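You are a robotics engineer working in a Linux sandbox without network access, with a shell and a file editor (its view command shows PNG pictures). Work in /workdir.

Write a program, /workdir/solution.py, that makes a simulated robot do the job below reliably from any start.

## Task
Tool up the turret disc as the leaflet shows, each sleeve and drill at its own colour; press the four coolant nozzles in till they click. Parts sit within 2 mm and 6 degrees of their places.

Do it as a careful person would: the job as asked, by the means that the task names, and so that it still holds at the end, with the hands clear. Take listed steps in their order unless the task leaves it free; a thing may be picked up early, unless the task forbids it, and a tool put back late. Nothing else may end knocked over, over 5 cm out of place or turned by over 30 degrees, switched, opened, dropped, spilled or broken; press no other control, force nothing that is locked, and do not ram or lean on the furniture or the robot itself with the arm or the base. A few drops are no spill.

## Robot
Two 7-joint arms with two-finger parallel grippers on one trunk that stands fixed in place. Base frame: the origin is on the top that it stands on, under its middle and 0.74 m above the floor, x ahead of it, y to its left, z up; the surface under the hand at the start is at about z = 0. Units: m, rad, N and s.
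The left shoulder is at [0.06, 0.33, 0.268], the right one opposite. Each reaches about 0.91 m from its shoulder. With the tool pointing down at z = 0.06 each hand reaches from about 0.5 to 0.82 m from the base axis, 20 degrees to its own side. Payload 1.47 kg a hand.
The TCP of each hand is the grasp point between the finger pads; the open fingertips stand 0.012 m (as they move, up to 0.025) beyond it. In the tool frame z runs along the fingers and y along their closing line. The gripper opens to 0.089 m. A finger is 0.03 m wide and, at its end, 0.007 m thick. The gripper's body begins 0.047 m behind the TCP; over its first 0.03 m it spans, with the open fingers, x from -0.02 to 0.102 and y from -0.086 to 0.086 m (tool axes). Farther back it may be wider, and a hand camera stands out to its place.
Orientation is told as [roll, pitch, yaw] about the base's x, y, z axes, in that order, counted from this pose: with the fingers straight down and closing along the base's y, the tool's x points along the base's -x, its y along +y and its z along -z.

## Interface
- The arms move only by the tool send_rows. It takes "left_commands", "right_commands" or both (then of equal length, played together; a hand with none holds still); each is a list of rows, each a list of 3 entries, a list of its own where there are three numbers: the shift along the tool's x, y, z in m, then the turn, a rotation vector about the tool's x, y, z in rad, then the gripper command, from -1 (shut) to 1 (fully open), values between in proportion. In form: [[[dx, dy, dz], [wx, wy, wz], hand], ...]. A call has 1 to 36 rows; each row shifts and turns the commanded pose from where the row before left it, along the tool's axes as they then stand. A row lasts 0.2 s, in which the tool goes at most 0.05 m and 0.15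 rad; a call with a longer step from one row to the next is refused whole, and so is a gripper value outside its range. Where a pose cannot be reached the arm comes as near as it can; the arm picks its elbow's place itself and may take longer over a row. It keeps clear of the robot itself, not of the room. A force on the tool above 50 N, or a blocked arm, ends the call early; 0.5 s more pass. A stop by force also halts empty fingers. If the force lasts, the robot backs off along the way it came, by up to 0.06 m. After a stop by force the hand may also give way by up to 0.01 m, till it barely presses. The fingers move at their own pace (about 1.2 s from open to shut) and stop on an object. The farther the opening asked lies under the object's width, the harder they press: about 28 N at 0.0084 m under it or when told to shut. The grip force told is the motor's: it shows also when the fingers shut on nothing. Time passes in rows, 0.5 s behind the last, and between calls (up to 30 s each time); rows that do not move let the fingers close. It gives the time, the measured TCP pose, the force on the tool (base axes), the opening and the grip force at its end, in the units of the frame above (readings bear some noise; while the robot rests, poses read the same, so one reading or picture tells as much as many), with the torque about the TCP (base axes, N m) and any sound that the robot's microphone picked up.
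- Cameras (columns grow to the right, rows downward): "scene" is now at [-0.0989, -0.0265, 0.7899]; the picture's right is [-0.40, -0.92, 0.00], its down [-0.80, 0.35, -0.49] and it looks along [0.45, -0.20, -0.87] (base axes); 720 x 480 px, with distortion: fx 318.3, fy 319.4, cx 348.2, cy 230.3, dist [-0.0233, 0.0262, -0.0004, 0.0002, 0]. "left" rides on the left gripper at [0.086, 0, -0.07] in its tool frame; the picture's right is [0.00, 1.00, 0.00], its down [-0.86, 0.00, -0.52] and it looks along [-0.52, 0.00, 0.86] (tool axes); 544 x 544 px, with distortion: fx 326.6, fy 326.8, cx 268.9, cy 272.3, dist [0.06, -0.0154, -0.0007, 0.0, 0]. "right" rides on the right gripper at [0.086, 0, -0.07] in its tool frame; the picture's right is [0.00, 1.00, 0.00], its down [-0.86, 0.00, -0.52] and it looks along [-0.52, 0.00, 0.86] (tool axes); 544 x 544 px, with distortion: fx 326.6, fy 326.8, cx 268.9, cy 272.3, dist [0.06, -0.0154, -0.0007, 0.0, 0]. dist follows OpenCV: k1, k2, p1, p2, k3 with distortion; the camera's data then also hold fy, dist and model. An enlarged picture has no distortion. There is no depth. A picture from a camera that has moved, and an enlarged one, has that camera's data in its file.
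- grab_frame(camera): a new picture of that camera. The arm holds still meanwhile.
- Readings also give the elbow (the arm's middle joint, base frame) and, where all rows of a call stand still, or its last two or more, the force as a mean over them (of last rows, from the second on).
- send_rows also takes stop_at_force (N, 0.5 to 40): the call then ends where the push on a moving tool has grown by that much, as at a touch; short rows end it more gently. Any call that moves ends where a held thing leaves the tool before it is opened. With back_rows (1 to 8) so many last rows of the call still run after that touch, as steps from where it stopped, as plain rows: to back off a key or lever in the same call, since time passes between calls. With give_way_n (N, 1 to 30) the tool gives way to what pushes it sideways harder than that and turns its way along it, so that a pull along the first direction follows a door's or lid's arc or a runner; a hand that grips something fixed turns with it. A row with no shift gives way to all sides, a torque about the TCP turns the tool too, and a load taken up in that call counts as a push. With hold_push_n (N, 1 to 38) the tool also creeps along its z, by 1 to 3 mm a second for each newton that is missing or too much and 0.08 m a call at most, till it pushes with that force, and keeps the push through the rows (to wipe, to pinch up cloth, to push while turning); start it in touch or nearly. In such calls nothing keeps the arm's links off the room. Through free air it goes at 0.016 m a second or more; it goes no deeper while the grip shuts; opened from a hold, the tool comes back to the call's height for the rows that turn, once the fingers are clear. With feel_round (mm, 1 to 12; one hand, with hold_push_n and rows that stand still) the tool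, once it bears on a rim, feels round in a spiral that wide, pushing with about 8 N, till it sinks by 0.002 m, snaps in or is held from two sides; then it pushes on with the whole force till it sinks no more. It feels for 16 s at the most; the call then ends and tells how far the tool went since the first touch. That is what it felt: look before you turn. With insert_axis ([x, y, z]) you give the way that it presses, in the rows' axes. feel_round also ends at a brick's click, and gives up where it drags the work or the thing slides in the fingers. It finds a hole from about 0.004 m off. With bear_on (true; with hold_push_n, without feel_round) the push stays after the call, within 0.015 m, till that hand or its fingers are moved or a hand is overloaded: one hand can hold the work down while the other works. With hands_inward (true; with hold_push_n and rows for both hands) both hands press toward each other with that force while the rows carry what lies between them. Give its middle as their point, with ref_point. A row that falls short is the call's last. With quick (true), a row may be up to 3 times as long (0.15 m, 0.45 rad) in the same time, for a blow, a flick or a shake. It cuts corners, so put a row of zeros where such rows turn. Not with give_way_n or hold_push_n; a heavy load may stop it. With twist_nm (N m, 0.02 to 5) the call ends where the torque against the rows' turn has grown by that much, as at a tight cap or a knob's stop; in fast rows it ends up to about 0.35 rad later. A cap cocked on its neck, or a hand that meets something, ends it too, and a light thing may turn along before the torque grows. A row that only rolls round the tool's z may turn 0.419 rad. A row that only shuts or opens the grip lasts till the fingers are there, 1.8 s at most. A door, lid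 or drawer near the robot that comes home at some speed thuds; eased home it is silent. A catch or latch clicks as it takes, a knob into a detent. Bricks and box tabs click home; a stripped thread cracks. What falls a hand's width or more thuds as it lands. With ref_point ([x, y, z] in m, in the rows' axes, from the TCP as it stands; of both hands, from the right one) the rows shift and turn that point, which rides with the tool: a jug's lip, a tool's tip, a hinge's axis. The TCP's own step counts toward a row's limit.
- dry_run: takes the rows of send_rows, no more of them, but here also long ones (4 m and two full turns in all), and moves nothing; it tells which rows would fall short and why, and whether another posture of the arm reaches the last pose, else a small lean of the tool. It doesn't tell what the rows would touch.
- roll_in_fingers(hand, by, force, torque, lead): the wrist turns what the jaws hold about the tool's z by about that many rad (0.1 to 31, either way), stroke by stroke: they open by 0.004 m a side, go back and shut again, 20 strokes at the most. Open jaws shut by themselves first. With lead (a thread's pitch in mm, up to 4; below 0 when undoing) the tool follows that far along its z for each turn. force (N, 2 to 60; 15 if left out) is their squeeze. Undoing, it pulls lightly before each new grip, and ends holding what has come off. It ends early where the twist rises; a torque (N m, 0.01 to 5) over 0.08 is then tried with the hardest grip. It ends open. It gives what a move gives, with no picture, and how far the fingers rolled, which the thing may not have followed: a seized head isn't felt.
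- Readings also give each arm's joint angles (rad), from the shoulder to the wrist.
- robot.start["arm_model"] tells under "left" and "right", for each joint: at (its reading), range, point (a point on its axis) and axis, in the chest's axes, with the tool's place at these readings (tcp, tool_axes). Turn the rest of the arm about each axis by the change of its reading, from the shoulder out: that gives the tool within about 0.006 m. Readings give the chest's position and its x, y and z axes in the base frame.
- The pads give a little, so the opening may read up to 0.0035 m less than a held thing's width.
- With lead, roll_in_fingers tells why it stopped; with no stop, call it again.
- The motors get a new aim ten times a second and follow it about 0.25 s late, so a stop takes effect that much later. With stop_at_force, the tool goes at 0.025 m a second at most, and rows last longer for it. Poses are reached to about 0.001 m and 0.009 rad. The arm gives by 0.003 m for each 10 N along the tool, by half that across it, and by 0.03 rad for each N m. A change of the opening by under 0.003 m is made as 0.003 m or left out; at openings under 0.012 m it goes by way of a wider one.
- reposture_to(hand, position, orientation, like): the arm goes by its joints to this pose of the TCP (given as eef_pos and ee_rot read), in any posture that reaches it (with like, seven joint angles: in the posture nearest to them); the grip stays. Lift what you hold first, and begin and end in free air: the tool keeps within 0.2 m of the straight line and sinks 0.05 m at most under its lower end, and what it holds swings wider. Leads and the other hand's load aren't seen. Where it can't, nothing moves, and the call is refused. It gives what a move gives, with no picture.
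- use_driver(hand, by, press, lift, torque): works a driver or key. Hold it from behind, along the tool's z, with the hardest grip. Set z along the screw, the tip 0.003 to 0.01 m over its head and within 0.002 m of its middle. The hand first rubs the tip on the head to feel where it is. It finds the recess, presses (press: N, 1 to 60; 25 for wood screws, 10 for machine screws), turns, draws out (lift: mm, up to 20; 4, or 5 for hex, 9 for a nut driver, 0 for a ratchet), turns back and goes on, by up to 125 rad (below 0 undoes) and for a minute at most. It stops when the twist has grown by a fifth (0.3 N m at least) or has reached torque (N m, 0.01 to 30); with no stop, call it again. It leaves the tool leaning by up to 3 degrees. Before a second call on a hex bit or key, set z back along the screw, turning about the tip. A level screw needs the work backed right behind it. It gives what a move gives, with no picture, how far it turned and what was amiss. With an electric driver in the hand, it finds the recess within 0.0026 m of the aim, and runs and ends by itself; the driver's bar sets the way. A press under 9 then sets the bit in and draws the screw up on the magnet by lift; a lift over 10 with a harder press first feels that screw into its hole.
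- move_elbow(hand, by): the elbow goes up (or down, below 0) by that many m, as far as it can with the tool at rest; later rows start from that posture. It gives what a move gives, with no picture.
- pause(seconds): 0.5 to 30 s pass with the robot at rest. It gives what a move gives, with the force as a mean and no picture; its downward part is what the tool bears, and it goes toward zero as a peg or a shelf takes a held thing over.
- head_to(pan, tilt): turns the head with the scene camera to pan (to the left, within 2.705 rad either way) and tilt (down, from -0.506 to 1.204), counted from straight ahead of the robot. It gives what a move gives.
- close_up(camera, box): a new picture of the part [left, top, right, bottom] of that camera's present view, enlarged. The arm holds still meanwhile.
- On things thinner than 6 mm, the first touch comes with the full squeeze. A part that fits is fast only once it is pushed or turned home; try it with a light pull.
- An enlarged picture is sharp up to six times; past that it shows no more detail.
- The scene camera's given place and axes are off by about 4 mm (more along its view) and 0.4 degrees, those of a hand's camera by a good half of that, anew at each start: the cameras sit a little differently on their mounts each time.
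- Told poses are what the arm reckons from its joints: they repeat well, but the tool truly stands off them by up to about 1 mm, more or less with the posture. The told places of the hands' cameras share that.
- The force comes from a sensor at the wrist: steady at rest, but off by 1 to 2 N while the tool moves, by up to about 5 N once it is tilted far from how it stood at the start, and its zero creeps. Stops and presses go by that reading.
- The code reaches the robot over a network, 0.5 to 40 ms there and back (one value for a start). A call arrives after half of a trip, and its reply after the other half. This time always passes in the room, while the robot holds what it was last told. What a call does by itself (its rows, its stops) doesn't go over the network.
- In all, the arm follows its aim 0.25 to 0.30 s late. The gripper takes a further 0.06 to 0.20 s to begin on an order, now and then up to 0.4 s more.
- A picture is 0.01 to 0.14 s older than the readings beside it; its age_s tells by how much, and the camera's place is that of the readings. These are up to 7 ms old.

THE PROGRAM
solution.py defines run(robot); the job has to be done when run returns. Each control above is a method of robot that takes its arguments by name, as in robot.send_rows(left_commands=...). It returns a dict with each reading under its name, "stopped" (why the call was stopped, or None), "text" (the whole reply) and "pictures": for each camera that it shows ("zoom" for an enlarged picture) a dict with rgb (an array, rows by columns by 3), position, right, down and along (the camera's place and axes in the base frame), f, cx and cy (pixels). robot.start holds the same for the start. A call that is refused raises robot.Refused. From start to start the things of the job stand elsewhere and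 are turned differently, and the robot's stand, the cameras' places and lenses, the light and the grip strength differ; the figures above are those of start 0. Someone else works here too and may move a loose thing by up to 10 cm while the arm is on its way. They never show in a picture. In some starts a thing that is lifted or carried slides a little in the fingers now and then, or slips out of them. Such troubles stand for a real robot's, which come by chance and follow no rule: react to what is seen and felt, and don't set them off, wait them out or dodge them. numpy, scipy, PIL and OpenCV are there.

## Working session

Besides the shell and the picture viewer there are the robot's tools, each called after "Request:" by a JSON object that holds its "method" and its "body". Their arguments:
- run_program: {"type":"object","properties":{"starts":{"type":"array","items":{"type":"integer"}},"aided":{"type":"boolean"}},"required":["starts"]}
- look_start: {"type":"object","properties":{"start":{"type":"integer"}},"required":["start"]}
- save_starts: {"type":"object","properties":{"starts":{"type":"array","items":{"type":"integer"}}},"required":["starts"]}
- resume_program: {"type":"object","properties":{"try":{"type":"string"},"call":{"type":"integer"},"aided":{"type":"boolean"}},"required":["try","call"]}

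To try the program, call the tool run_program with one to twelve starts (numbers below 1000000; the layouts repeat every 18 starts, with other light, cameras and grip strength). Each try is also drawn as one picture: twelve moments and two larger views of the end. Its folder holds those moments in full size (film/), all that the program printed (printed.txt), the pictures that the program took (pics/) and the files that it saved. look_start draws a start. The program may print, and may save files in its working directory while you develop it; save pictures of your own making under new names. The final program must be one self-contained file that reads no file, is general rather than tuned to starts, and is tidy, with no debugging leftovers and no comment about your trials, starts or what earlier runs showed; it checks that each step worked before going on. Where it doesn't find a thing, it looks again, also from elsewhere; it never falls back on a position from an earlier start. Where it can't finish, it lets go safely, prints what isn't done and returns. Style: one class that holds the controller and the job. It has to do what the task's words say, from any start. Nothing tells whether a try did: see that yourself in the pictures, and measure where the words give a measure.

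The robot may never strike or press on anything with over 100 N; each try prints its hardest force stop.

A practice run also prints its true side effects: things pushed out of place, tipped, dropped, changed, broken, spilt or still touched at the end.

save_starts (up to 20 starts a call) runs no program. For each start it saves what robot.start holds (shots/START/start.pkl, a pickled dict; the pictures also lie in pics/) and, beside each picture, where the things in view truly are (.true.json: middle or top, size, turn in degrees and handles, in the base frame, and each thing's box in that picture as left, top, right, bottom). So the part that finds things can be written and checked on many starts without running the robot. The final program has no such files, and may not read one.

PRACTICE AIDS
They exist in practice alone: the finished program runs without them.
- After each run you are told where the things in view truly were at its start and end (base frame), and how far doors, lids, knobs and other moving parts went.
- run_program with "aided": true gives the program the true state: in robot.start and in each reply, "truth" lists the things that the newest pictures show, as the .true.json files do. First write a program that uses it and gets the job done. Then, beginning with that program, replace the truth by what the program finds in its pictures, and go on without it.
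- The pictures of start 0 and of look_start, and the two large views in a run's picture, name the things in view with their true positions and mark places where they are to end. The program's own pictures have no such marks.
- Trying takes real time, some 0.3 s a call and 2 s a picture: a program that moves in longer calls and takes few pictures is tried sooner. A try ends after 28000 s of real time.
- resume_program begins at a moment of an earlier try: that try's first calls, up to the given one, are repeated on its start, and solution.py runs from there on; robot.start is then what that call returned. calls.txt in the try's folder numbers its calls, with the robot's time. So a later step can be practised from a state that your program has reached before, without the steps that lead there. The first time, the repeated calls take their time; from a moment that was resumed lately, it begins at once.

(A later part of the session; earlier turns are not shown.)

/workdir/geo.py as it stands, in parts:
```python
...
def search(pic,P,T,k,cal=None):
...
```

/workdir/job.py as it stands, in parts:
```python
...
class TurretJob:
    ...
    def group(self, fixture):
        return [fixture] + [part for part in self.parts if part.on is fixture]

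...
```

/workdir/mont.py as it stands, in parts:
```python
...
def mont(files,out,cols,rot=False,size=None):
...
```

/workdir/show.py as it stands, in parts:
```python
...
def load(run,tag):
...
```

```bash
cd /workdir && sed -n 800,1170p job.py
```

```text
                fixture.inspected = True
                return
        raise Trouble(f"the {fixture.name} could not be measured")

    def tell_colours(self, view, fixture):
        kind = {"rack": "sleeve", "block": "drill"}.get(fixture.name)
        if not kind or fixture.inspected:
            return True
        parts = [part for part in self.group(fixture) if part.name.endswith(kind)]
        features = colour_features(view.rgb)
        bright = features[features[..., 0] > np.percentile(features[..., 0], 70)]
        grey = np.median(bright[:, 1:], axis=0)
        misfit = []
        for part in parts:
            spots = level(polygon(0.013, 12), FLANGE)
            if kind == "drill":
                toward = moved(inverse(part.pose), view.eye[:3, 3])[:2]
                spots = np.array([(*toward * 0.0065 / np.linalg.norm(toward), z) for z in (0.042, 0.043, 0.044)])
            tint = np.median(sample(features, project(view, moved(part.pose, spots))), axis=0)[1:] - grey
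            wanted = np.array([colour_features(PAINT[colour])[1:] for colour in DRILLS])
            misfit.append(np.abs(wrapped(np.arctan2(*wanted.T) - np.arctan2(*tint))))
        order = linear_sum_assignment(misfit)[1]
        self.note("colours", np.round(misfit, 2).tolist())
        if np.array(misfit)[range(len(parts)), order].max() > 0.6:
            return False
        for part, index in zip(parts, order):
            part.name = f"{list(DRILLS)[index]} {kind}"
            part.shape = self.shapes[part.name]
        return True

    def calibrate(self):
        """Finds how the camera sits on the hand, from views of the disc with the wrist turned."""
        disc = self.fixtures["disc"]
        top = upright(z=HUB_TOP)
        self.inspect(disc)
        marks = level(np.vstack([polygon(0.09, 8), polygon(0.045, 4)]), HUB_TOP)
        centre = self.polar(disc.pose)
        records = []
        for height, twist, tilt in ((0.30, 0.6, 0.3), (0.19, 0.6, 0), (0.19, 2.3, 0), (0.19, 4.0, 0), (0.19, 5.7, 0),
                                    (0.30, 5.7, 0), (0.30, 4.0, 0.3), (0.30, 2.3, 0)):
            goal = self.from_polar((centre[0], min(centre[1], 0.6), height, twist, tilt))
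            if self.clearance([goal], self.outline(self.width())) < 0.02 or not self.try_travel(goal):
                continue
            view = self.look(self.around(disc.pose @ top, 0.11))
            things = self.group(disc)
            before = [thing.pose for thing in things]
            if self.fit(view, things, disc.pose @ top, (0.008, 0.008, 0, 0, 0, 0.03), [0.01] * 3 + [0.03] * 3) > 0.4:
                shown = marks[self.unhidden(view, moved(disc.pose, marks))]
                records.append((view, shown, project(view, moved(disc.pose, shown))))
            for thing, pose in zip(things, before):
                thing.pose = pose
        if len(records) < 3:
            raise Trouble("the camera could not be calibrated")
        mount = self.mount[self.hand]
        doubt = np.array([0.002] * 3 + [0.005] * 3 + [0.02, 0.02, 0.0006, 0.002, 0.002, 0.1])

        def misfit(x):
            errors = [x / doubt]
            for view, shown, uv in records:
                view.eye = view.tool @ mount @ nudge(x[:6])
                errors.append((project(view, moved(pose @ nudge(x[6:]), shown)) - uv).ravel() / view.f / 0.002)
            return np.concatenate(errors)

        pose = upright(*disc.pose[:2, 3], 0, yaw_of(disc.pose))
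        result = least_squares(misfit, np.zeros(12), x_scale=doubt)
        self.note("calibrated", len(records), np.round(result.x * 1000, 2), np.round(result.fun[12:].std(), 3))
        self.mount[self.hand] = mount @ nudge(result.x[:6])
        self.relocate(disc, pose @ nudge(result.x[6:] * (1, 1, 1, 0, 0, 1)))
        self.calibrated.add(self.hand)

    # ------------------------------------------------------------ handling a part

    @staticmethod
    def grasp(part, turn, tilt):
        """The tool's pose in the part's frame."""
        axes = tool_axes(turn, tilt)
        tips = np.array([0, 0, part.shape.tips + 0.015 * abs(np.sin(tilt))])
        return frame(tips - axes[:, 2] * fingertip(part.shape.width), axes)

    @staticmethod
    def jaw_gap(part):
        return part.shape.width + (0.007 if part.name in BIT_ENDS else 0.012)

    def strain(self, pose):
        """How ill a pose suits the arm; infinite where it cannot be had."""
        _, distance, _, twist, _ = self.polar(pose)
        wrist = np.linalg.norm((moved(pose, (0, 0, -0.2)) - self.shoulder[self.hand])[:2])
        stretch = max(self.stretch(pose), self.stretch(raised(pose, 0.07)))
        if stretch > 0.646 or wrist < 0.15 or abs(twist - PI) > PI - 0.15:
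            return np.inf
        return (max(stretch - 0.62, 0) * 60 + max(0.2 - wrist, 0) * 30 + max(abs(twist - PI) - 2.4, 0)
                + max(0.24 - distance, 0) * 15 * max(np.cos(twist), 0))

    def options(self, part, seat):
        """Ways to take the part and to set it on its seat, the best first: (grasp, turn on the seat)."""
        def cost(pose):
            strain = self.strain(pose)
            if strain == np.inf:
                return strain
            room = self.clearance([pose, raised(pose, 0.02)], points, [part])
            above = self.clearance([raised(pose, 0.05), raised(pose, 0.08)], points, [part])
            return np.inf if min(room, above) < 0.0012 else strain + 0.002 / room + 0.004 / above

        points = self.outline(self.jaw_gap(part))
        turns = (0, PI) if part.name in BIT_ENDS else np.arange(12) * PI / 6
        for tilts in ((0,), (0.2, -0.2), (0.4, -0.4)):
            found = []
            for tilt in tilts:
                grasps = [self.grasp(part, turn, tilt) for turn in turns]
                takes = [cost(part.pose @ grasp) for grasp in grasps]
                puts = [cost(seat @ grasp) for grasp in grasps]
                for i, j in itertools.product(range(len(turns)), repeat=2):
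                    if (i == j or not part.shape.keyed) and takes[i] + puts[j] < np.inf:
                        twist = self.polar(part.pose @ grasps[i])[3]
                        swing = abs(twist - self.polar(seat @ grasps[j])[3]) + abs(twist - self.polar_now()[3])
                        askew = 0.3 * abs(np.sin(turns[i])) * part.shape.keyed
                        found.append((takes[i] + puts[j] + 0.05 * swing + askew, grasps[i], turns[j] - turns[i]))
            found.sort(key=lambda option: option[0])
            yield from [option[1:] for option in found[:4]]

    @staticmethod
    def hover_height(part):
        """How far over its grasp the hand stands to look at a part, and lifts it."""
        return max(0.06, part.shape.sunk + part.shape.hold + 0.012)

    def plan(self, part, seat):
        """A grasp and a turn on the seat that the working hand can reach all the way."""
        for grasp, turn in self.options(part, seat):
            take, put = part.pose @ grasp, seat @ upright(yaw=turn) @ grasp
            over_take, over_put = (raised(pose, self.hover_height(part)) for pose in (take, put))
            there = next(self.routes(self.polar_now(), self.polar(over_take), self.outline(self.jaw_gap(part))), None)
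            carried = self.outline(part.shape.width, part, inverse(grasp))
            back = next(self.routes(self.polar(over_take), self.polar(over_put), carried, [part]), None)
            if there and back:
                poses = there + [take, over_take] + back + [put]
                if self.in_reach(poses, [len(there) - 1, len(there), len(there) + 1, len(poses) - 2]):
                    return grasp, turn
        return None

    def pick(self, part, grasp):
        shape = part.shape
        self.opening[self.hand] = self.jaw_gap(part)
        self.travel(raised(part.pose @ grasp, self.hover_height(part)))
        view = self.look(self.around(part.pose, 0.055, 0, shape.top))
        if not self.measure(view, part.on, inverse(part.on.pose) @ part.pose):
            raise Trouble(f"the {part.name} is not where it was")
        turn = 0.1 if shape.keyed else 1e-6
        if not self.fit_or_keep(view, [part], part.pose, (0.001, 0.001, 0, 0, 0, turn),
                                (0.0005, 0.0005, 1e-5, 1e-4, 1e-4, turn), 0.3):
            raise Trouble(f"the {part.name} is not to be seen")
        take = part.pose @ grasp
        over = raised(take, shape.top - shape.tips + 0.004)
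        self.shift_to(over)
        stopped = self.send(self.straight(over, take, 0.005) + [take], stop_at_force=8)
        self.note("down", stopped, self.force(), np.round(step_of(inverse(take) @ self.tool()) * 1000, 2))
        if stopped:
            raise Trouble(f"the fingers met something at the {part.name}")
        self.in_hand = inverse(self.tool()) @ part.pose
        self.in_hand[1, 3] = 0
        self.set_opening(0)
        self.note("shut", self.width(), self.readings[self.hand + "_finger_force"], self.force(),
                  np.round(step_of(inverse(take) @ self.tool()) * 1000, 2))
        if abs(self.width() - shape.width) > 0.005:
            raise Trouble(f"the {part.name} is not in the fingers")
        self.held, part.on = part, None
        self.follow(self.straight(take, raised(take, 0.04), 0.008) + [raised(take, self.hover_height(part))])

    def measure_held(self):
        """Measures how the part sits in the fingers; gives whether it was seen."""
        part, shape = self.held, self.held.shape
        slack = self.slack(part, self.in_hand)
        expected = part.pose = self.tool() @ self.in_hand
        view = self.look(self.around(expected, shape.width / 2 + 0.008, -shape.stem - slack, shape.top))
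        turn = 0.05 if part.name == "boring holder" else 0.003
        found = []
        for slide in (0, *np.arange(0.004, slack, 0.004), -0.004):
            part.pose = raised(expected, -slide)
            pivot = view.tool @ upright(z=fingertip(shape.width) - 0.005)
            agree = self.fit(view, [part], pivot, (0.002, 0, 0.0025, 0, 0.04, 0),
                             (0.001, 0.0005, 0.003, 0.002, 0.02, turn))
            found.append((agree - (0.05 if slide else 0), part.pose))
            if agree > 0.7:
                break
        agree, pose = max(found, key=lambda match: match[0])
        part.pose = pose if agree > 0.35 else expected
        self.note("held", round(agree, 2), np.round(step_of(inverse(expected) @ part.pose) * 1000, 1))
        self.in_hand = inverse(view.tool) @ part.pose
        return agree > 0.35

    def lower(self, goal, rim, force):
        """Lowers the tool toward a pose till it bears on something, slowly at the rim's height and at the end."""
        heights, height = [], self.aim[self.hand][2, 3] - goal[2, 3]
        while height > -0.004:
            height -= 0.002 if height < 0.008 or -0.002 < height - rim < 0.007 else 0.005
            heights.append(height)
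        stopped = self.send([raised(goal, height) for height in heights], stop_at_force=force)
        self.note("lower", str(stopped)[:20], self.force(), np.round(step_of(inverse(goal) @ self.tool()) * 1000, 2))
        self.check_hold(stopped)

    def press(self, most, enough):
        """Presses down from a touch, in steps, till there is enough or the force is at its most.

        Under load the arm gives outward as well as upward, so the aim also leans inward and
        yields to the side force that is left.
        """
        start, zero, axes = self.tool()[:3, 3], self.force(), self.aim[self.hand][:3, :3]
        bearing = self.polar(self.tool())[0]
        lean, side = np.array([-0.4 * np.cos(bearing), -0.4 * np.sin(bearing), -1]), np.zeros(2)
        for _ in range(25):
            height = self.tool()[2, 3]
            goal = frame(np.r_[start[:2] + side, height] + lean * (height - self.aim[self.hand][2, 3] + 0.0022), axes)
            stopped = self.send([goal, goal], loaded=True)
            self.check_hold(stopped)
            push = self.force() - zero
            side += 0.00015 * push[:2] + 0.3 * (start - self.tool()[:3, 3])[:2]
            self.note("press", np.round((self.tool()[:3, 3] - start) * 1000, 1), np.round(push, 1), self.clicked)
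            if stopped or push[2] > most or enough(push[2]):
                break
        relaxed = frame(self.tool()[:3, 3], axes)
        self.send(self.straight(self.aim[self.hand], relaxed, 0.006) + [relaxed])

    def check_hold(self, stopped):
        if self.held and ("left the tool" in str(stopped) or self.width() < self.held.shape.width - 0.005):
            raise Dropped(f"the {self.held.name} slipped out of the fingers")

    def push_home(self, part, seat):
        """Presses a part that stands in its hole with the fingertips; a nozzle till it clicks."""
        opening = 0.022 if part.name == "boring holder" else 0
        axes = tool_axes(yaw_of(self.aim[self.hand]), 0)
        home = frame(moved(seat, (0, 0, part.shape.top + fingertip(opening))), axes)
        proud = max(part.pose[2, 3] - seat[2, 3], 0)
        self.opening[self.hand] = self.width()
        self.shift_to(raised(home, proud + 0.01))
        self.set_opening(opening)
        self.lower(home, proud, 3)
        self.press(42, lambda push: (self.clicked or part.name != "nozzle") and push > 12
                   and self.tool()[2, 3] < home[2, 3] + 0.001)
        self.note("pushed", self.clicked, np.round(step_of(inverse(home) @ self.tool()) * 1000, 2))
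        proud = self.tool()[2, 3] - home[2, 3]
        self.shift_to(raised(home, max(proud, 0) + 0.01))
        return proud < 0.0013 and (self.clicked or part.name != "nozzle")

    def insert(self, seat):
        """Lowers the held part into its seat as far as the grip can push it; gives how proud it stands."""
        part = self.held
        goal = seat @ inverse(self.in_hand)

        def proud():
            return self.tool()[2, 3] - goal[2, 3]

        for _ in range(4):
            self.lower(goal, part.shape.sunk, 6)
            touch = proud()
            if touch > 0.0008:
                self.press(16 if part.name == "nozzle" else 14,
                           lambda push: proud() < 0.0008 or push < 2 and proud() < touch - 0.003)
            if not 0.0008 < proud() < touch - 0.003:
                break
        if proud() > (0.0045 if part.name == "nozzle" else 0.001):
            self.measure_held()
        part.pose = self.tool() @ self.in_hand
        return part.pose[2, 3] - seat[2, 3]

    def put(self, local):
        """Carries the held part to its place on the disc, sets it in and lets go."""
        part, disc = self.held, self.fixtures["disc"]
        hover = self.hover_height(part)
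        self.clicked = False
        self.travel(raised(disc.pose @ local @ inverse(self.in_hand), hover))
        for _ in range(3):
            part.pose = self.tool() @ self.in_hand
            view = self.look(self.around(raised(disc.pose @ local, part.shape.sunk - part.shape.stem), 0.065))
            if not self.measure(view, disc, local):
                raise Trouble("the disc is not where it was")
            self.measure_held()
            seat = disc.pose @ local
            self.shift_to(raised(seat @ inverse(self.in_hand), part.shape.sunk + 0.012))
            proud = self.insert(seat)
            self.note("proud", round(proud * 1000, 1))
            if proud < (0.003 if part.shape.keyed else 0.0066 if part.name == "nozzle" else part.shape.sunk - 0.002):
                break
            self.shift_to(raised(seat @ inverse(self.in_hand), hover), 0.01)
        else:
            raise Trouble(f"the {part.name} does not go in")
        self.held, part.on = None, disc
        self.set_opening(self.jaw_gap(part))
        return frame(self.tool()[:3, 3] - (0, 0, proud), self.aim[self.hand][:3, :3])

    def misplacement(self, part, local, viewpoint):
        """Looks at a part on the disc; gives its shift and turn from its place."""
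        disc = self.fixtures["disc"]
        self.opening[self.hand] = self.jaw_gap(part)
        self.shift_to(viewpoint, 0.02)
        view = self.look(self.around(disc.pose @ local, 0.055, 0, part.shape.top))
        self.measure(view, disc, local)
        seat = disc.pose @ local
        part.pose = raised(seat, max(part.pose[2, 3] - seat[2, 3], 0))
        agree = self.fit(view, [part], part.pose, (0.001, 0.001, 0.003, 0, 0, 0),
                         (0.0005, 0.0005, 0.003, 0.01, 0.01, 0.05 if part.shape.keyed else 1e-5))
        miss = step_of(inverse(seat) @ part.pose)
        self.note("sits", round(agree, 2), np.round(miss * 1000, 1))
        return miss if agree > 0.3 else None

    def finish(self, part, local, viewpoint):
        """Presses the part home where it needs that, and checks how it sits."""
        disc = self.fixtures["disc"]
        needs_push = part.name == "nozzle" or part.pose[2, 3] - (disc.pose @ local)[2, 3] > 0.001
        for _ in range(3):
            felt_home = needs_push and self.push_home(part, disc.pose @ local)
            if felt_home:
                part.pose = disc.pose @ local
            miss = self.misplacement(part, local, viewpoint)
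            if miss is None:
                break
            needs_push = (needs_push and not felt_home or miss[2] > (0.004 if felt_home else 0.0012)
                          or np.hypot(*miss[3:5]) > 0.06)
            if not needs_push:
                part.pose = disc.pose @ local
                return
        raise Trouble(f"the {part.name} does not sit right")

    def mount_part(self, name, local):
        disc = self.fixtures["disc"]
        source = "rack" if name == "nozzle" or "sleeve" in name else "block" if "drill" in name else None
        for hand in sorted(HANDS, key=lambda hand: hand != self.hand):
            self.use(hand)
            if source and not self.fixtures[source].inspected:
                self.inspect(self.fixtures[source])
            part = next(part for part in self.parts if part.name == name and part.on is not disc)
            if not part.on.inspected:
                self.inspect(part.on)
            plan = self.plan(part, disc.pose @ local)
            if plan:
                self.note("=====", name, hand, np.round(self.polar(part.pose @ plan[0]), 2),
                          np.round(self.polar(disc.pose @ local @ upright(yaw=plan[1]) @ plan[0]), 2))
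                self.pick(part, plan[0])
                local = local @ upright(yaw=plan[1])
                self.finish(part, local, raised(self.put(local), self.hover_height(part)))
                return
        raise Trouble(f"neither hand reaches the {name}")

    def steps(self):
        colours = COLOUR_STATIONS.items()
        return ([("nozzle", station_pose(n, NOZZLE_CIRCLE, HUB_TOP)) for _, n in colours]
                + [(name, station_pose(n)) for name, n in HOLDER_STATIONS.items()]
                + [("boring holder", station_pose(n)) for _, n in colours]
                + [(colour + " sleeve", station_pose(n, z=DISC_TOP + BORE_TOP)) for colour, n in colours]
                + [(colour + " drill", station_pose(n, z=DISC_TOP + BORE_FLOOR)) for colour, n in colours])

    def run(self):
        try:
            if not self.fixtures:
                self.park()
                self.survey()
            while self.todo:
                try:
                    self.mount_part(*self.todo[0])
                    self.todo.pop(0)
                except Dropped:
                    self.note("SLIP", self.held.name, self.tool()[:3, 3])
                    part, self.held = self.held, None
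                    part.on, part.pose = part.home, part.home.pose @ part.slot
        except Trouble as trouble:
            print("Not done:", trouble)
            return
        self.park()


def run(robot):
    TurretJob(robot).run()
```

```bash
cd /workdir && cat dev.py build lg show.py tail_x.py mont.py
```

```text
# ================= development wrapper (not part of the final program)
import time as _time, pickle as _pickle, os as _os, traceback as _tb
class DevJob(TurretJob):
    def __init__(self, robot):
        self.logf = open("log.txt", "w"); self.nv = 0; self.t0 = _time.time()
        np.set_printoptions(suppress=True, linewidth=200)
        super().__init__(robot)
    def note(self, *words):
        print(f"[{self.readings.get('clock', 0):.0f}s c{getattr(self.robot, 'n', 0)} v{self.nv}]", *words, file=self.logf, flush=True)
    def look(self, points=None):
        view = super().look(points); self.nv += 1; view.n = self.nv; view.k = 0
        return view
    def fit(self, view, things, pivot, span, doubt, *a, **k):
        allthings = [*self.fixtures.values(), *self.parts]
        state = dict(view={k_: v for k_, v in vars(view).items() if k_ not in ('rgb', 'image')}, things=[(t.name, t.pose) for t in allthings],
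                     idx=[next(i for i, t in enumerate(allthings) if t is x) for x in things], pivot=pivot, span=span, doubt=doubt, a=a, k=k)
        r = super().fit(view, things, pivot, span, doubt, *a, **k)
        _os.makedirs("fits", exist_ok=True)
        if view.k == 0: cv2.imwrite(f"fits/{view.n:03d}.jpg", view.rgb[:, :, ::-1].astype(np.uint8), [1, 97])
        state['after'] = [t.pose for t in things]; state['r'] = r
        _pickle.dump(state, open(f"fits/{view.n:03d}_{view.k}.pkl", "wb")); view.k += 1
        return r
    def check_hold(self, stopped):
        try: super().check_hold(stopped)
        except Dropped:
            self.note("DROP", self.held.name, "tool", self.tool()[:3, 3], "home", (self.held.home.pose @ self.held.slot)[:3, 3], stopped)
            print("DROP", self.held.name, np.round(self.tool()[:3, 3] - (self.held.home.pose @ self.held.slot)[:3, 3], 3))
            self.look()
            raise
    def mount_part(self, *a, **k):
        _os.makedirs("states", exist_ok=True)
        state = {k_: v for k_, v in vars(self).items() if k_ not in ('robot', 'logf', 't0')}
        state['readings'] = {k_: v for k_, v in self.readings.items() if k_ != 'pictures'}
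        state['lens'] = {h: {k_: (v if k_ != 'rgb' else v[:, :1]) for k_, v in l.items()} for h, l in self.lens.items()}
        _pickle.dump(state, open(f"states/{self.robot.n:04d}.pkl", "wb"))
        return super().mount_part(*a, **k)
class _Count:
    def __init__(self, robot): self.r = robot; self.n = 0; self.start = robot.start; self.Refused = robot.Refused; self.f = open("replies.txt", "w")
    def __getattr__(self, name):
        def call(**k):
            self.n += 1; rep = getattr(self.r, name)(**k)
            extra = [l for l in rep['text'].split('\n') if not l.startswith(('left_', 'right_', 'chest', 'head', 'clock', 'left joints', 'right joints'))]
            h = 'left' if 'left_commands' in k or k.get('hand') == 'left' else 'right'
            if name not in ('close_up',):
                print(self.n, name, h, {a: (len(b) if 'commands' in a else b) for a, b in k.items()}, rep.get('clock'), rep.get(h + '_eef_pos'), rep.get(h + '_ee_rot'), 'F', rep.get(h + '_force'),
                  'w', rep.get(h + '_gripper_width'), rep.get(h + '_finger_force'), 'j', rep.get(h + '_joint angles'), rep['stopped'], extra, file=self.f, flush=True)
            return rep
        return call
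def run(robot):
    if 'arm_model' in robot.start and 'left' in robot.start['pictures']:
        job = DevJob(_Count(robot))
    else:
        path = open('/workdir/RESUME').read().strip(); state = _pickle.load(open(path, 'rb')); state.pop('shapes')
        real = robot.start; robot.start = _pickle.load(open('/workdir/shots/0/start.pkl', 'rb'))
        job = DevJob(_Count(robot)); robot.start = real
        vars(job).update(state); job.robot.n = int(path[-8:-4])
        if 'readings' not in state: job.readings = robot.pause(seconds=0.5); job.robot.n += 1
        for t in [*job.fixtures.values(), *job.parts]: t.shape = job.shapes[t.name]; U, _, W = np.linalg.svd(t.pose[:3, :3]); t.pose = frame(t.pose[:3, 3], U @ W)
    try:
        job.run()
    except Exception:
        job.note(_tb.format_exc()); print(_tb.format_exc()[-200:])
    job.note("real time", _time.time() - job.t0, "cpu", _time.process_time())
#!/bin/bash
cd /workdir
if [ "$1" = final ]; then cp job.py solution.py; else cat job.py dev.py $1 > solution.py; fi
python3 -m py_compile solution.py
#!/bin/bash
d=$(ls -d /workdir/runs/${1:-}* | tail -1); echo $d; grep -v "spot\|colours" $d/log.txt | cut -c1-${2:-200}
"""python3 show.py RUN N[_k] ... : draws the fitted edges on the saved views -> v/a.png"""
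import sys, pickle, glob, cv2, numpy as np, importlib
import job
from job import *
from mont import mont
class J(TurretJob):
    def __init__(s):
        s.shapes={**part_shapes(), **fixture_shapes()}; s.fixtures={}; s.parts=[]; s.held=None; s.verbose=True
    def note(s,*w):
        if s.verbose: print(*w)
def load(run,tag):
    d=glob.glob(f'runs/{run}*')[0] if not run.startswith('runs') else run
    n,_,k=tag.partition('_'); 
    if k=='': k=sorted(glob.glob(f'{d}/fits/{int(n):03d}_*.pkl'))[-1][-5]
    st=pickle.load(open(f'{d}/fits/{int(n):03d}_{k}.pkl','rb'))
    j=J(); view=Record(**st['view']); view.rgb=cv2.imread(f'{d}/fits/{int(n):03d}.jpg')[:,:,::-1].astype(np.float32)
    view.image=cv2.GaussianBlur(view.rgb,(0,0),0.7)*(120/max(np.percentile(view.rgb,75),20))
    j.parts=[Record(name=nm,shape=j.shapes[nm],pose=p,on=None) for nm,p in st['things']]
    things=[j.parts[i] for i in st['idx']]
    return j,view,things,st
def draw(j,view,things,scale=1.5,dots=True):
    im=cv2.resize(np.clip(view.rgb[:,:,::-1]*min(2.0,170/np.percentile(view.rgb,85)),0,255).astype(np.uint8),None,fx=scale,fy=scale,interpolation=cv2.INTER_CUBIC)
    if dots:
        e=j.edges_in(view,things)
        for u,v in (project(view,e[:,:3])+0.5)*scale-0.5:
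            cv2.circle(im,(int(u*16),int(v*16)),14,(255,0,255),-1,cv2.LINE_AA,4)
    return im
if __name__=='__main__':
    args=sys.argv[2:]; scale=1.4 if len(args)<=2 else 1.0
    ims=[]
    for tag in args:
        raw=tag.endswith('r'); tag=tag.rstrip('r')
        j,view,things,st=load(sys.argv[1],tag)
        for t,p in zip(things,st['after']): t.pose=p
        im=draw(j,view,things,scale,not raw); cv2.putText(im,f"{tag} {things[0].name} {st['r']:.2f}",(5,18),0,0.55,(0,255,255),1,cv2.LINE_AA); ims.append(im)
    mont(ims,'v/a.png',min(len(ims),2 if len(ims) in (2,4) else 3))

def _run(self):
    rng = np.random.default_rng(int(abs(self.robot.start['right_eef_pos'][0]) * 1e4))
    self.park(); self.survey(); self.use("right")
    disc = self.fixtures["disc"]
    for f in ("rack", "block", "gold carrier", "orange carrier"): self.inspect(self.fixtures[f])
    out = []
    for name in ["nozzle", "stopper", rng.choice(["gold holder", "silver holder", "black holder"]), "boring holder", rng.choice(SLEEVES) + " sleeve", rng.choice(SLEEVES) + " drill"]:
        try:
            cands = [p for p in self.parts if p.name == name]; part = cands[rng.integers(len(cands))]
            plan = self.plan(part, disc.pose @ station_pose(5))
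            if not plan: continue
            self.pick(part, plan[0])
            here = self.aim[self.hand]
            lift = max(part.shape.stem, 0.026 * ("drill" in name)) + rng.uniform(0.004, 0.025)
            a = rng.uniform(0, 2 * PI); d = rng.uniform(0.002, 0.012)
            goal = upright(d * np.cos(a), d * np.sin(a), lift - self.hover_height(part)) @ here @ nudge([0, 0, 0, *rng.normal(0, 0.07, 2), 0])
            self.shift_to(goal)
            self.held = None; home = part.pose; part.pose = None
            self.set_opening(part.shape.width + 0.015); self.stay(3)
            self.shift_to(here); self.set_opening(OPEN)
            self.note("dropped", name, lift, d)
            bearing = self.polar(home)[0]
            views = []
            for yaws in ([bearing + PI / 2 + x for x in (0, 0.5, -0.5)], [bearing + 3 * PI / 2 + x for x in (0, 0.5, -0.5)]):
                if self.view_from(home[:3, 3], 0.3, yaws):
                    for half in (0.09, 0.2):
                        v = self.look(self.around(home, half)); del v.image; v.rgb = v.rgb.astype(np.uint8); views.append(v)
            rep = self.robot.grab_frame(camera="right")
            out.append(dict(name=name, home=home, views=views, index=[p is part for p in self.parts].index(True), truth=rep.get("truth"),
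                            fixtures={k: f.pose for k, f in self.fixtures.items()}, parts=[(p.name, p.pose) for p in self.parts]))
            _pickle.dump(out, open("drops.pkl", "wb"))
        except Trouble as t:
            self.note("trouble", t); self.held = None
            self.set_opening(OPEN); self.rise()
DevJob.run = _run
import cv2,numpy as np,sys
def mont(files,out,cols,rot=False,size=None):
    ims=[cv2.imread(f) if isinstance(f,str) else f for f in files]
    if rot: ims=[i[::-1,::-1] for i in ims]
    if size: ims=[cv2.resize(i,(size,int(size*i.shape[0]/i.shape[1])),interpolation=cv2.INTER_AREA) for i in ims]
    h=max(i.shape[0] for i in ims); w=max(i.shape[1] for i in ims)
    rows=(len(ims)+cols-1)//cols
    M=np.zeros((rows*h,cols*w,3),np.uint8)
    for k,i in enumerate(ims): M[k//cols*h:k//cols*h+i.shape[0],k%cols*w:k%cols*w+i.shape[1]]=i
    cv2.imwrite(out,M)
if __name__=='__main__':
    mont(sys.argv[3:],'v/a.png',int(sys.argv[1]),size=int(sys.argv[2]) or None)
```

```bash
cd /workdir && cat > d_look.py <<'E'
import pickle, sys, cv2, numpy as np, glob
from mont import mont
from job import *
ims=[]
for s in sys.argv[1:]:
    D=pickle.load(open(f'runs/024_start{s}/drops.pkl','rb'))
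    for d in D:
        if not d['views']: continue
        v=d['views'][0]
        im=v.rgb[:,:,::-1].copy(); im=np.clip(im*min(2.0,170/np.percentile(im,85)),0,255).astype(np.uint8)
        cv2.putText(im,f"{s} {d['name']} {len(d['views'])}",(5,24),0,0.8,(0,255,255),2,cv2.LINE_AA); ims.append(im)
mont(ims,'v/a.png',4,size=400)
E
python3 d_look.py 0 2; python3 - <<'E'
import pickle
D=pickle.load(open('/workdir/runs/024_start0/drops.pkl','rb'))
print(D[0]['truth'])
E
```

```text
[{'name': 'black roughing holder', 'centre': [0.303, -0.418, 0.035], 'size': [0.072, 0.046, 0.058], 'yaw': -84.0, 'tilt': 0, 'foot_top_z': [0.006, 0.064]}, {'name': 'silver finishing holder', 'centre': [0.172, -0.054, 0.035], 'size': [0.08, 0.046, 0.058], 'yaw': 97.0, 'tilt': 0, 'foot_top_z': [0.006, 0.064]}, {'name': 'gold threading holder', 'centre': [0.295, -0.039, 0.035], 'size': [0.076, 0.046, 0.058], 'yaw': 97.0, 'tilt': 0, 'foot_top_z': [0.006, 0.064]}, {'name': 'orange blanking stopper', 'centre': [0.425, -0.388, 0.036], 'size': [0.034, 0.034, 0.036], 'yaw': -84.0, 'tilt': 0, 'foot_top_z': [0.018, 0.054]}, {'name': 'boring holder', 'centre': [0.236, -0.062, 0.041], 'size': [0.046, 0.046, 0.07], 'yaw': 97.0, 'tilt': 0, 'foot_top_z': [0.006, 0.076]}, {'name': 'boring holder', 'centre': [0.359, -0.046, 0.041], 'size': [0.046, 0.046, 0.07], 'yaw': 97.0, 'tilt': 0, 'foot_top_z': [0.006, 0.076]}, {'name': 'boring holder', 'centre': [0.24, -0.412, 0.041], 'size': [0.046, 0.046, 0.07], 'yaw': -84.0, 'tilt': 0, 'foot_top_z': [0.006, 0.076]}, {'name': 'boring holder', 'centre': [0.363, -0.398, 0.041], 'size': [0.046, 0.046, 0.07], 'yaw': -84.0, 'tilt': 0, 'foot_top_z': [0.006, 0.076]}, {'name': 'green reducing sleeve', 'centre': [0.204, -0.543, 0.023], 'size': [0.034, 0.034, 0.031], 'yaw': -87.0, 'tilt':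 0, 'foot_top_z': [0.007, 0.038]}, {'name': 'machine reamer', 'centre': [0.224, 0.071, 0.063], 'size': [0.014, 0.014, 0.11], 'yaw': -73.0, 'tilt': 0, 'foot_top_z': [0.008, 0.118]}, {'name': 'red reducing sleeve', 'centre': [0.26, -0.54, 0.023], 'size': [0.034, 0.034, 0.031], 'yaw': -87.0, 'tilt': 0, 'foot_top_z': [0.007, 0.038]}, {'name': 'spotting drill', 'centre': [0.277, 0.088, 0.049], 'size': [0.01, 0.01, 0.082], 'yaw': -73.0, 'tilt': 0, 'foot_top_z': [0.008, 0.09]}, {'name': 'yellow reducing sleeve', 'centre': [0.316, -0.536, 0.023], 'size': [0.034, 0.034, 0.031], 'yaw': -87.0, 'tilt': 0, 'foot_top_z': [0.007, 0.038]}, {'name': 'core drill', 'centre': [0.331, 0.104, 0.054], 'size': [0.016, 0.016, 0.092], 'yaw': -73.0, 'tilt': 0, 'foot_top_z': [0.008, 0.1]}, {'name': 'blue reducing sleeve', 'centre': [0.148, -0.546, 0.023], 'size': [0.034, 0.034, 0.031], 'yaw': -87.0, 'tilt': 0, 'foot_top_z': [0.007, 0.038]}, {'name': 'stub drill', 'centre': [0.384, 0.121, 0.059], 'size': [0.012, 0.012, 0.102], 'yaw': -73.0, 'tilt': 0, 'foot_top_z': [0.008, 0.11]}]
```

View /workdir/v/a.png

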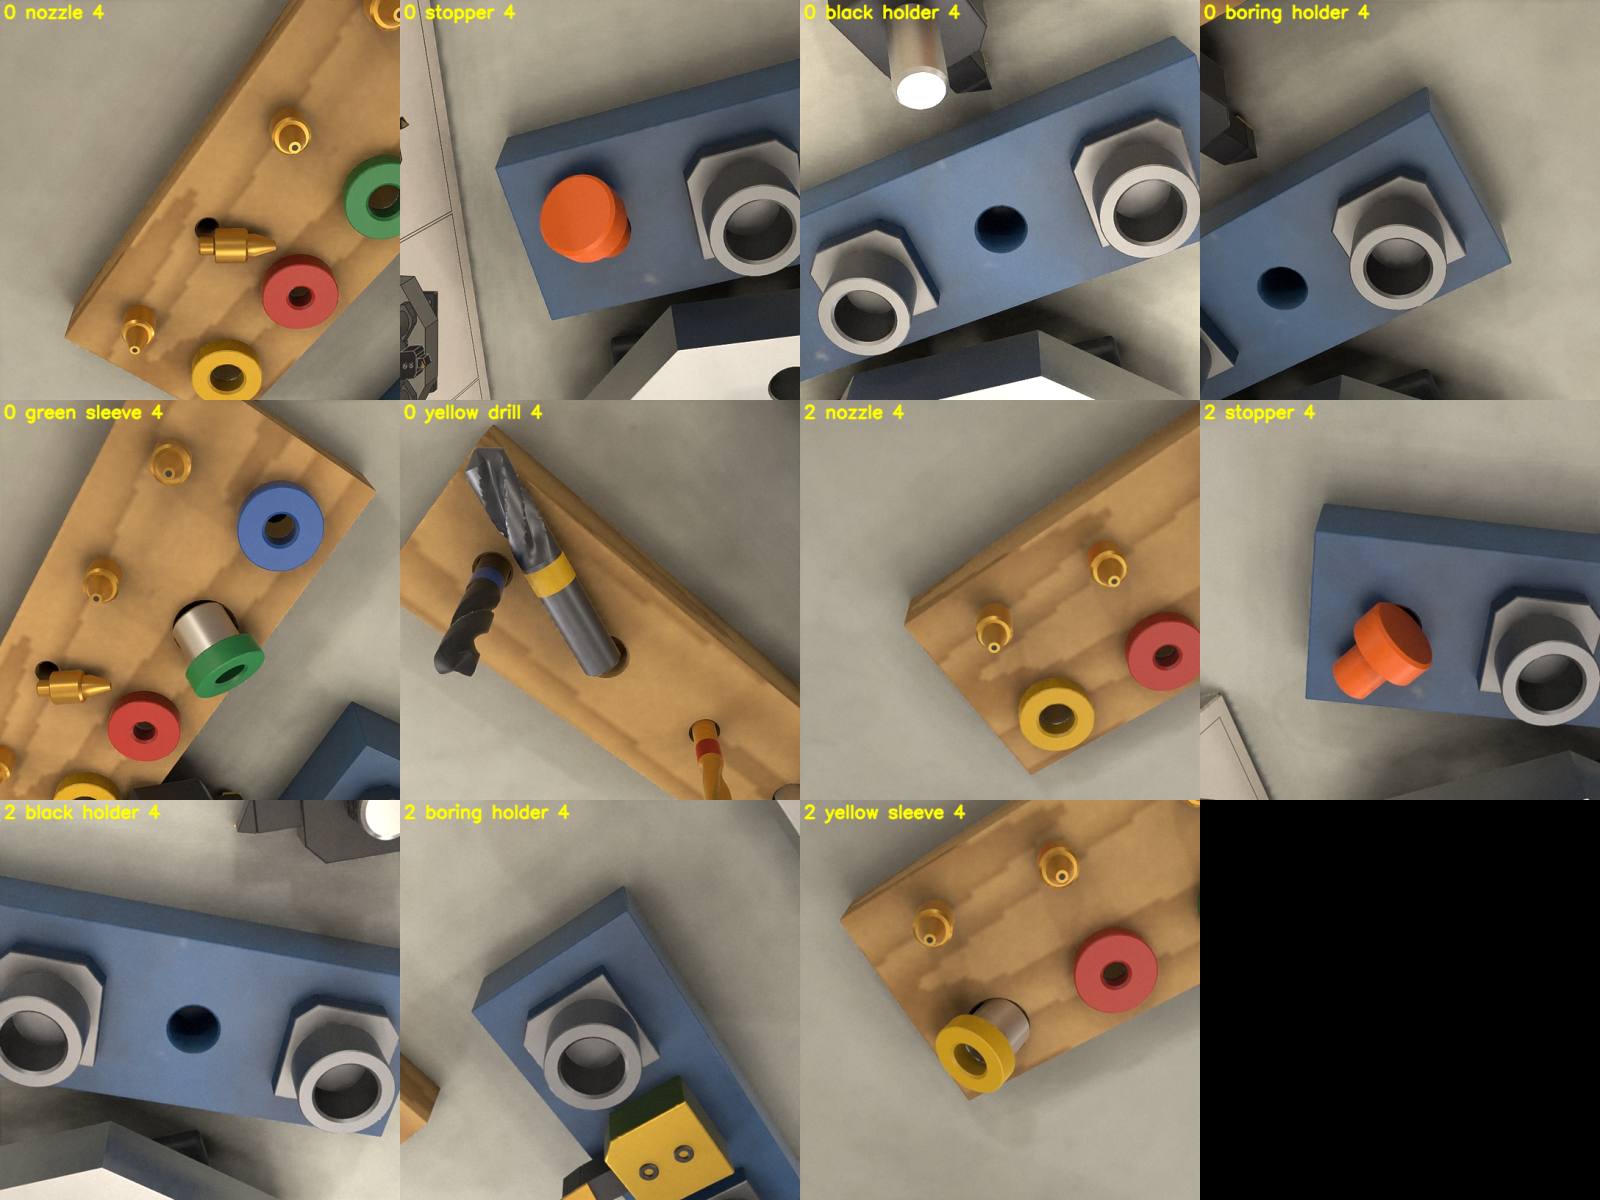

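```bash
cd /workdir && cat > st_held.py <<'E'
import re,glob,sys,collections,numpy as np
H=collections.defaultdict(list)
for d in sorted(glob.glob(f'runs/{sys.argv[1]}*')):
    name=None
    for l in open(d+'/log.txt'):
        m=re.search(r'===== (.*?) (left|right)',l)
        if m: name=m.group(1)
        m=re.search(r'\] held (\S+) \[(.*)\]',l)
        if m: H[name].append([float(m.group(1))]+[float(x) for x in m.group(2).split()]+[int(d.split('start')[1])])
np.set_printoptions(suppress=True,linewidth=200,precision=2)
for k,v in H.items():
    v=np.array(v); print(f"{k:14s} n={len(v):3d} agree min/med {v[:,0].min():.2f} {np.median(v[:,0]):.2f} med",np.median(v[:,1:7],0),'mad',np.median(abs(v[:,1:7]-np.median(v[:,1:7],0)),0))
    for r in v:
        if abs(r[3]-np.median(v[:,3]))>2.5 or np.hypot(r[4],r[5])>40 or r[0]<0.5: print('      ',r)
E
python3 st_held.py 021
```

```text
nozzle         n= 52 agree min/med 0.58 0.77 med [ 0.    0.    0.1  -0.55 -2.75  0.  ] mad [0.1  0.1  0.1  1.25 2.05 0.  ]
       [ 0.81 -0.4   0.2   0.2  19.3  36.2  -0.   10.  ]
stopper        n= 17 agree min/med 0.76 0.84 med [0.  0.1 0.2 0.9 0.2 0. ] mad [0.  0.2 0.2 1.4 0.2 0. ]
gold holder    n= 10 agree min/med 0.64 0.80 med [ 0.7   0.   -1.   -0.2  -3.15  0.25] mad [0.2  0.1  0.2  0.85 2.05 1.15]
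silver holder  n= 10 agree min/med 0.59 0.68 med [ 0.35 -0.05  0.    0.2  -9.05  0.65] mad [0.15 0.05 0.2  0.7  2.65 1.35]
       [  0.59   0.3   -0.3  -16.    -2.7   -5.7   -3.3    9.  ]
black holder   n=  9 agree min/med 0.65 0.76 med [ 0.5  0.  -0.6 -0.4  6.2  0.6] mad [0.4 0.  0.2 0.3 1.  1.1]
boring holder  n= 37 agree min/med 0.19 0.86 med [0. 0. 0. 0. 0. 0.] mad [0.2 0.1 0.1 0.7 2.8 4.6]
       [ 0.19 -0.    0.    0.    0.    0.    0.   10.  ]
       [ 0.21  0.   -0.    0.   -0.   -0.   -0.   10.  ]
       [ 0.19  0.   -0.    0.   -0.    0.   -0.   10.  ]
       [ 0.2  0.   0.   0.   0.   0.  -0.  10. ]
       [ 0.19  0.    0.    0.   -0.    0.    0.   10.  ]
       [ 0.2 -0.  -0.   0.  -0.   0.   0.  10. ]
       [  0.73   0.1   -0.1   -4.    -5.2    7.1  -13.2   11.  ]
red sleeve     n=  7 agree min/med 0.89 0.93 med [-0.2 -0.1 -0.2  0.9  0.7  0. ] mad [0.1 0.1 0.2 0.6 1.6 0. ]
yellow sleeve  n=  6 agree min/med 0.87 0.94 med [ 0.05 -0.05  0.2  -0.65  0.1   0.  ] mad [0.15 0.05 0.15 0.5  0.85 0.  ]
blue sleeve    n=  6 agree min/med 0.88 0.92 med [-0.05  0.05  0.15  0.7   0.95  0.  ] mad [0.1  0.05 0.2  0.95 0.45 0.  ]
green sleeve   n=  7 agree min/med 0.89 0.92 med [-0.1  0.   0.4 -0.2  0.   0. ] mad [0.1 0.1 0.2 0.9 0.7 0. ]
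red drill      n=  6 agree min/med 0.97 0.99 med [-0.05  0.05  0.5  -5.1   0.    0.  ] mad [0.15 0.1  0.4  5.35 0.65 0.  ]
yellow drill   n=  7 agree min/med 0.96 0.99 med [ 0.   0.   0.7 -3.  -0.6  0. ] mad [0.1 0.3 0.4 4.9 1.2 0. ]
       [ 0.96  0.   -0.   -2.7  -3.    1.4  -0.    9.  ]
blue drill     n=  6 agree min/med 0.74 0.83 med [ 0.05 -0.65 -0.3  -2.8   0.2   0.  ] mad [0.1  0.5  0.5  3.85 0.8  0.  ]
green drill    n= 12 agree min/med 0.87 0.94 med [ 0.1   0.05  1.7  -8.15  0.8   0.  ] mad [0.15 0.55 0.35 3.85 1.8  0.  ]
```

```bash
cd /workdir && grep -n -A14 "===== green drill" runs/021_start2/log.txt | cut -c1-170
```

```text
388:[684s c499 v95] ===== green drill right [ 0.96  0.57  0.11  2.18 -0.  ] [0.46 0.4  0.18 2.42 0.  ]
389-[689s c502 v96] fit block 243 0.96 [ 0.69  0.31  0.26  0.38  0.7  -1.14]
390-[689s c502 v96] fit green drill 133 0.91 [ 0.07 -0.03  0.   -0.    0.   -0.  ]
391-[692s c504 v96] down None [-0.9 -0.1 -0.5] [ 0.8   0.51 -0.29 -2.   -0.    3.88]
392-[694s c505 v96] shut 0.014 27.8 [-0.7  0.5 -0.3] [ 0.8   0.31 -0.39 -0.    0.    3.88]
393-[699s c509 v97] fit disc 1210 0.73 [ 0.06 -0.45  0.15 -2.78 -7.35  2.65]
394-[699s c510 v98] fit green drill 214 0.95 [  1.76  -0.14  -2.14   1.42 -10.71   0.  ]
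395-[699s c510 v98] held 0.95 [ -0.3   0.9   2.2 -10.7   1.5  -0. ]
396-[705s c512 v98] lower stopped in row 16 (r [-0.8  0.   0.1] [ 0.9  -0.17 -1.13  3.45 -0.7  -2.49]
397-[706s c513 v98] press [-1.  -0.3  0. ] [ 0.4 -0.4  3.2] False
398-[707s c514 v98] press [-1.  -0.3  0. ] [-0.1 -0.7  6.7] False
399-[708s c515 v98] press [-0.9 -0.6  0. ] [-0.4  0.1  9.7] False
400-[709s c516 v98] press [-0.9 -0.4 -0.1] [-0.1 -0.8 13.1] False
401-[710s c517 v98] press [-0.6 -0.6 -0.1] [-0.1 -0.5 16. ] False
402-[711s c519 v99] fit green drill 124 0.97 [  0.81   0.16  -1.23  -0.35 -12.93  -0.  ]
```

```bash
cd /workdir && python3 show.py 021_start2 98 98r 96_1 96r
```

```text
(no output)
```

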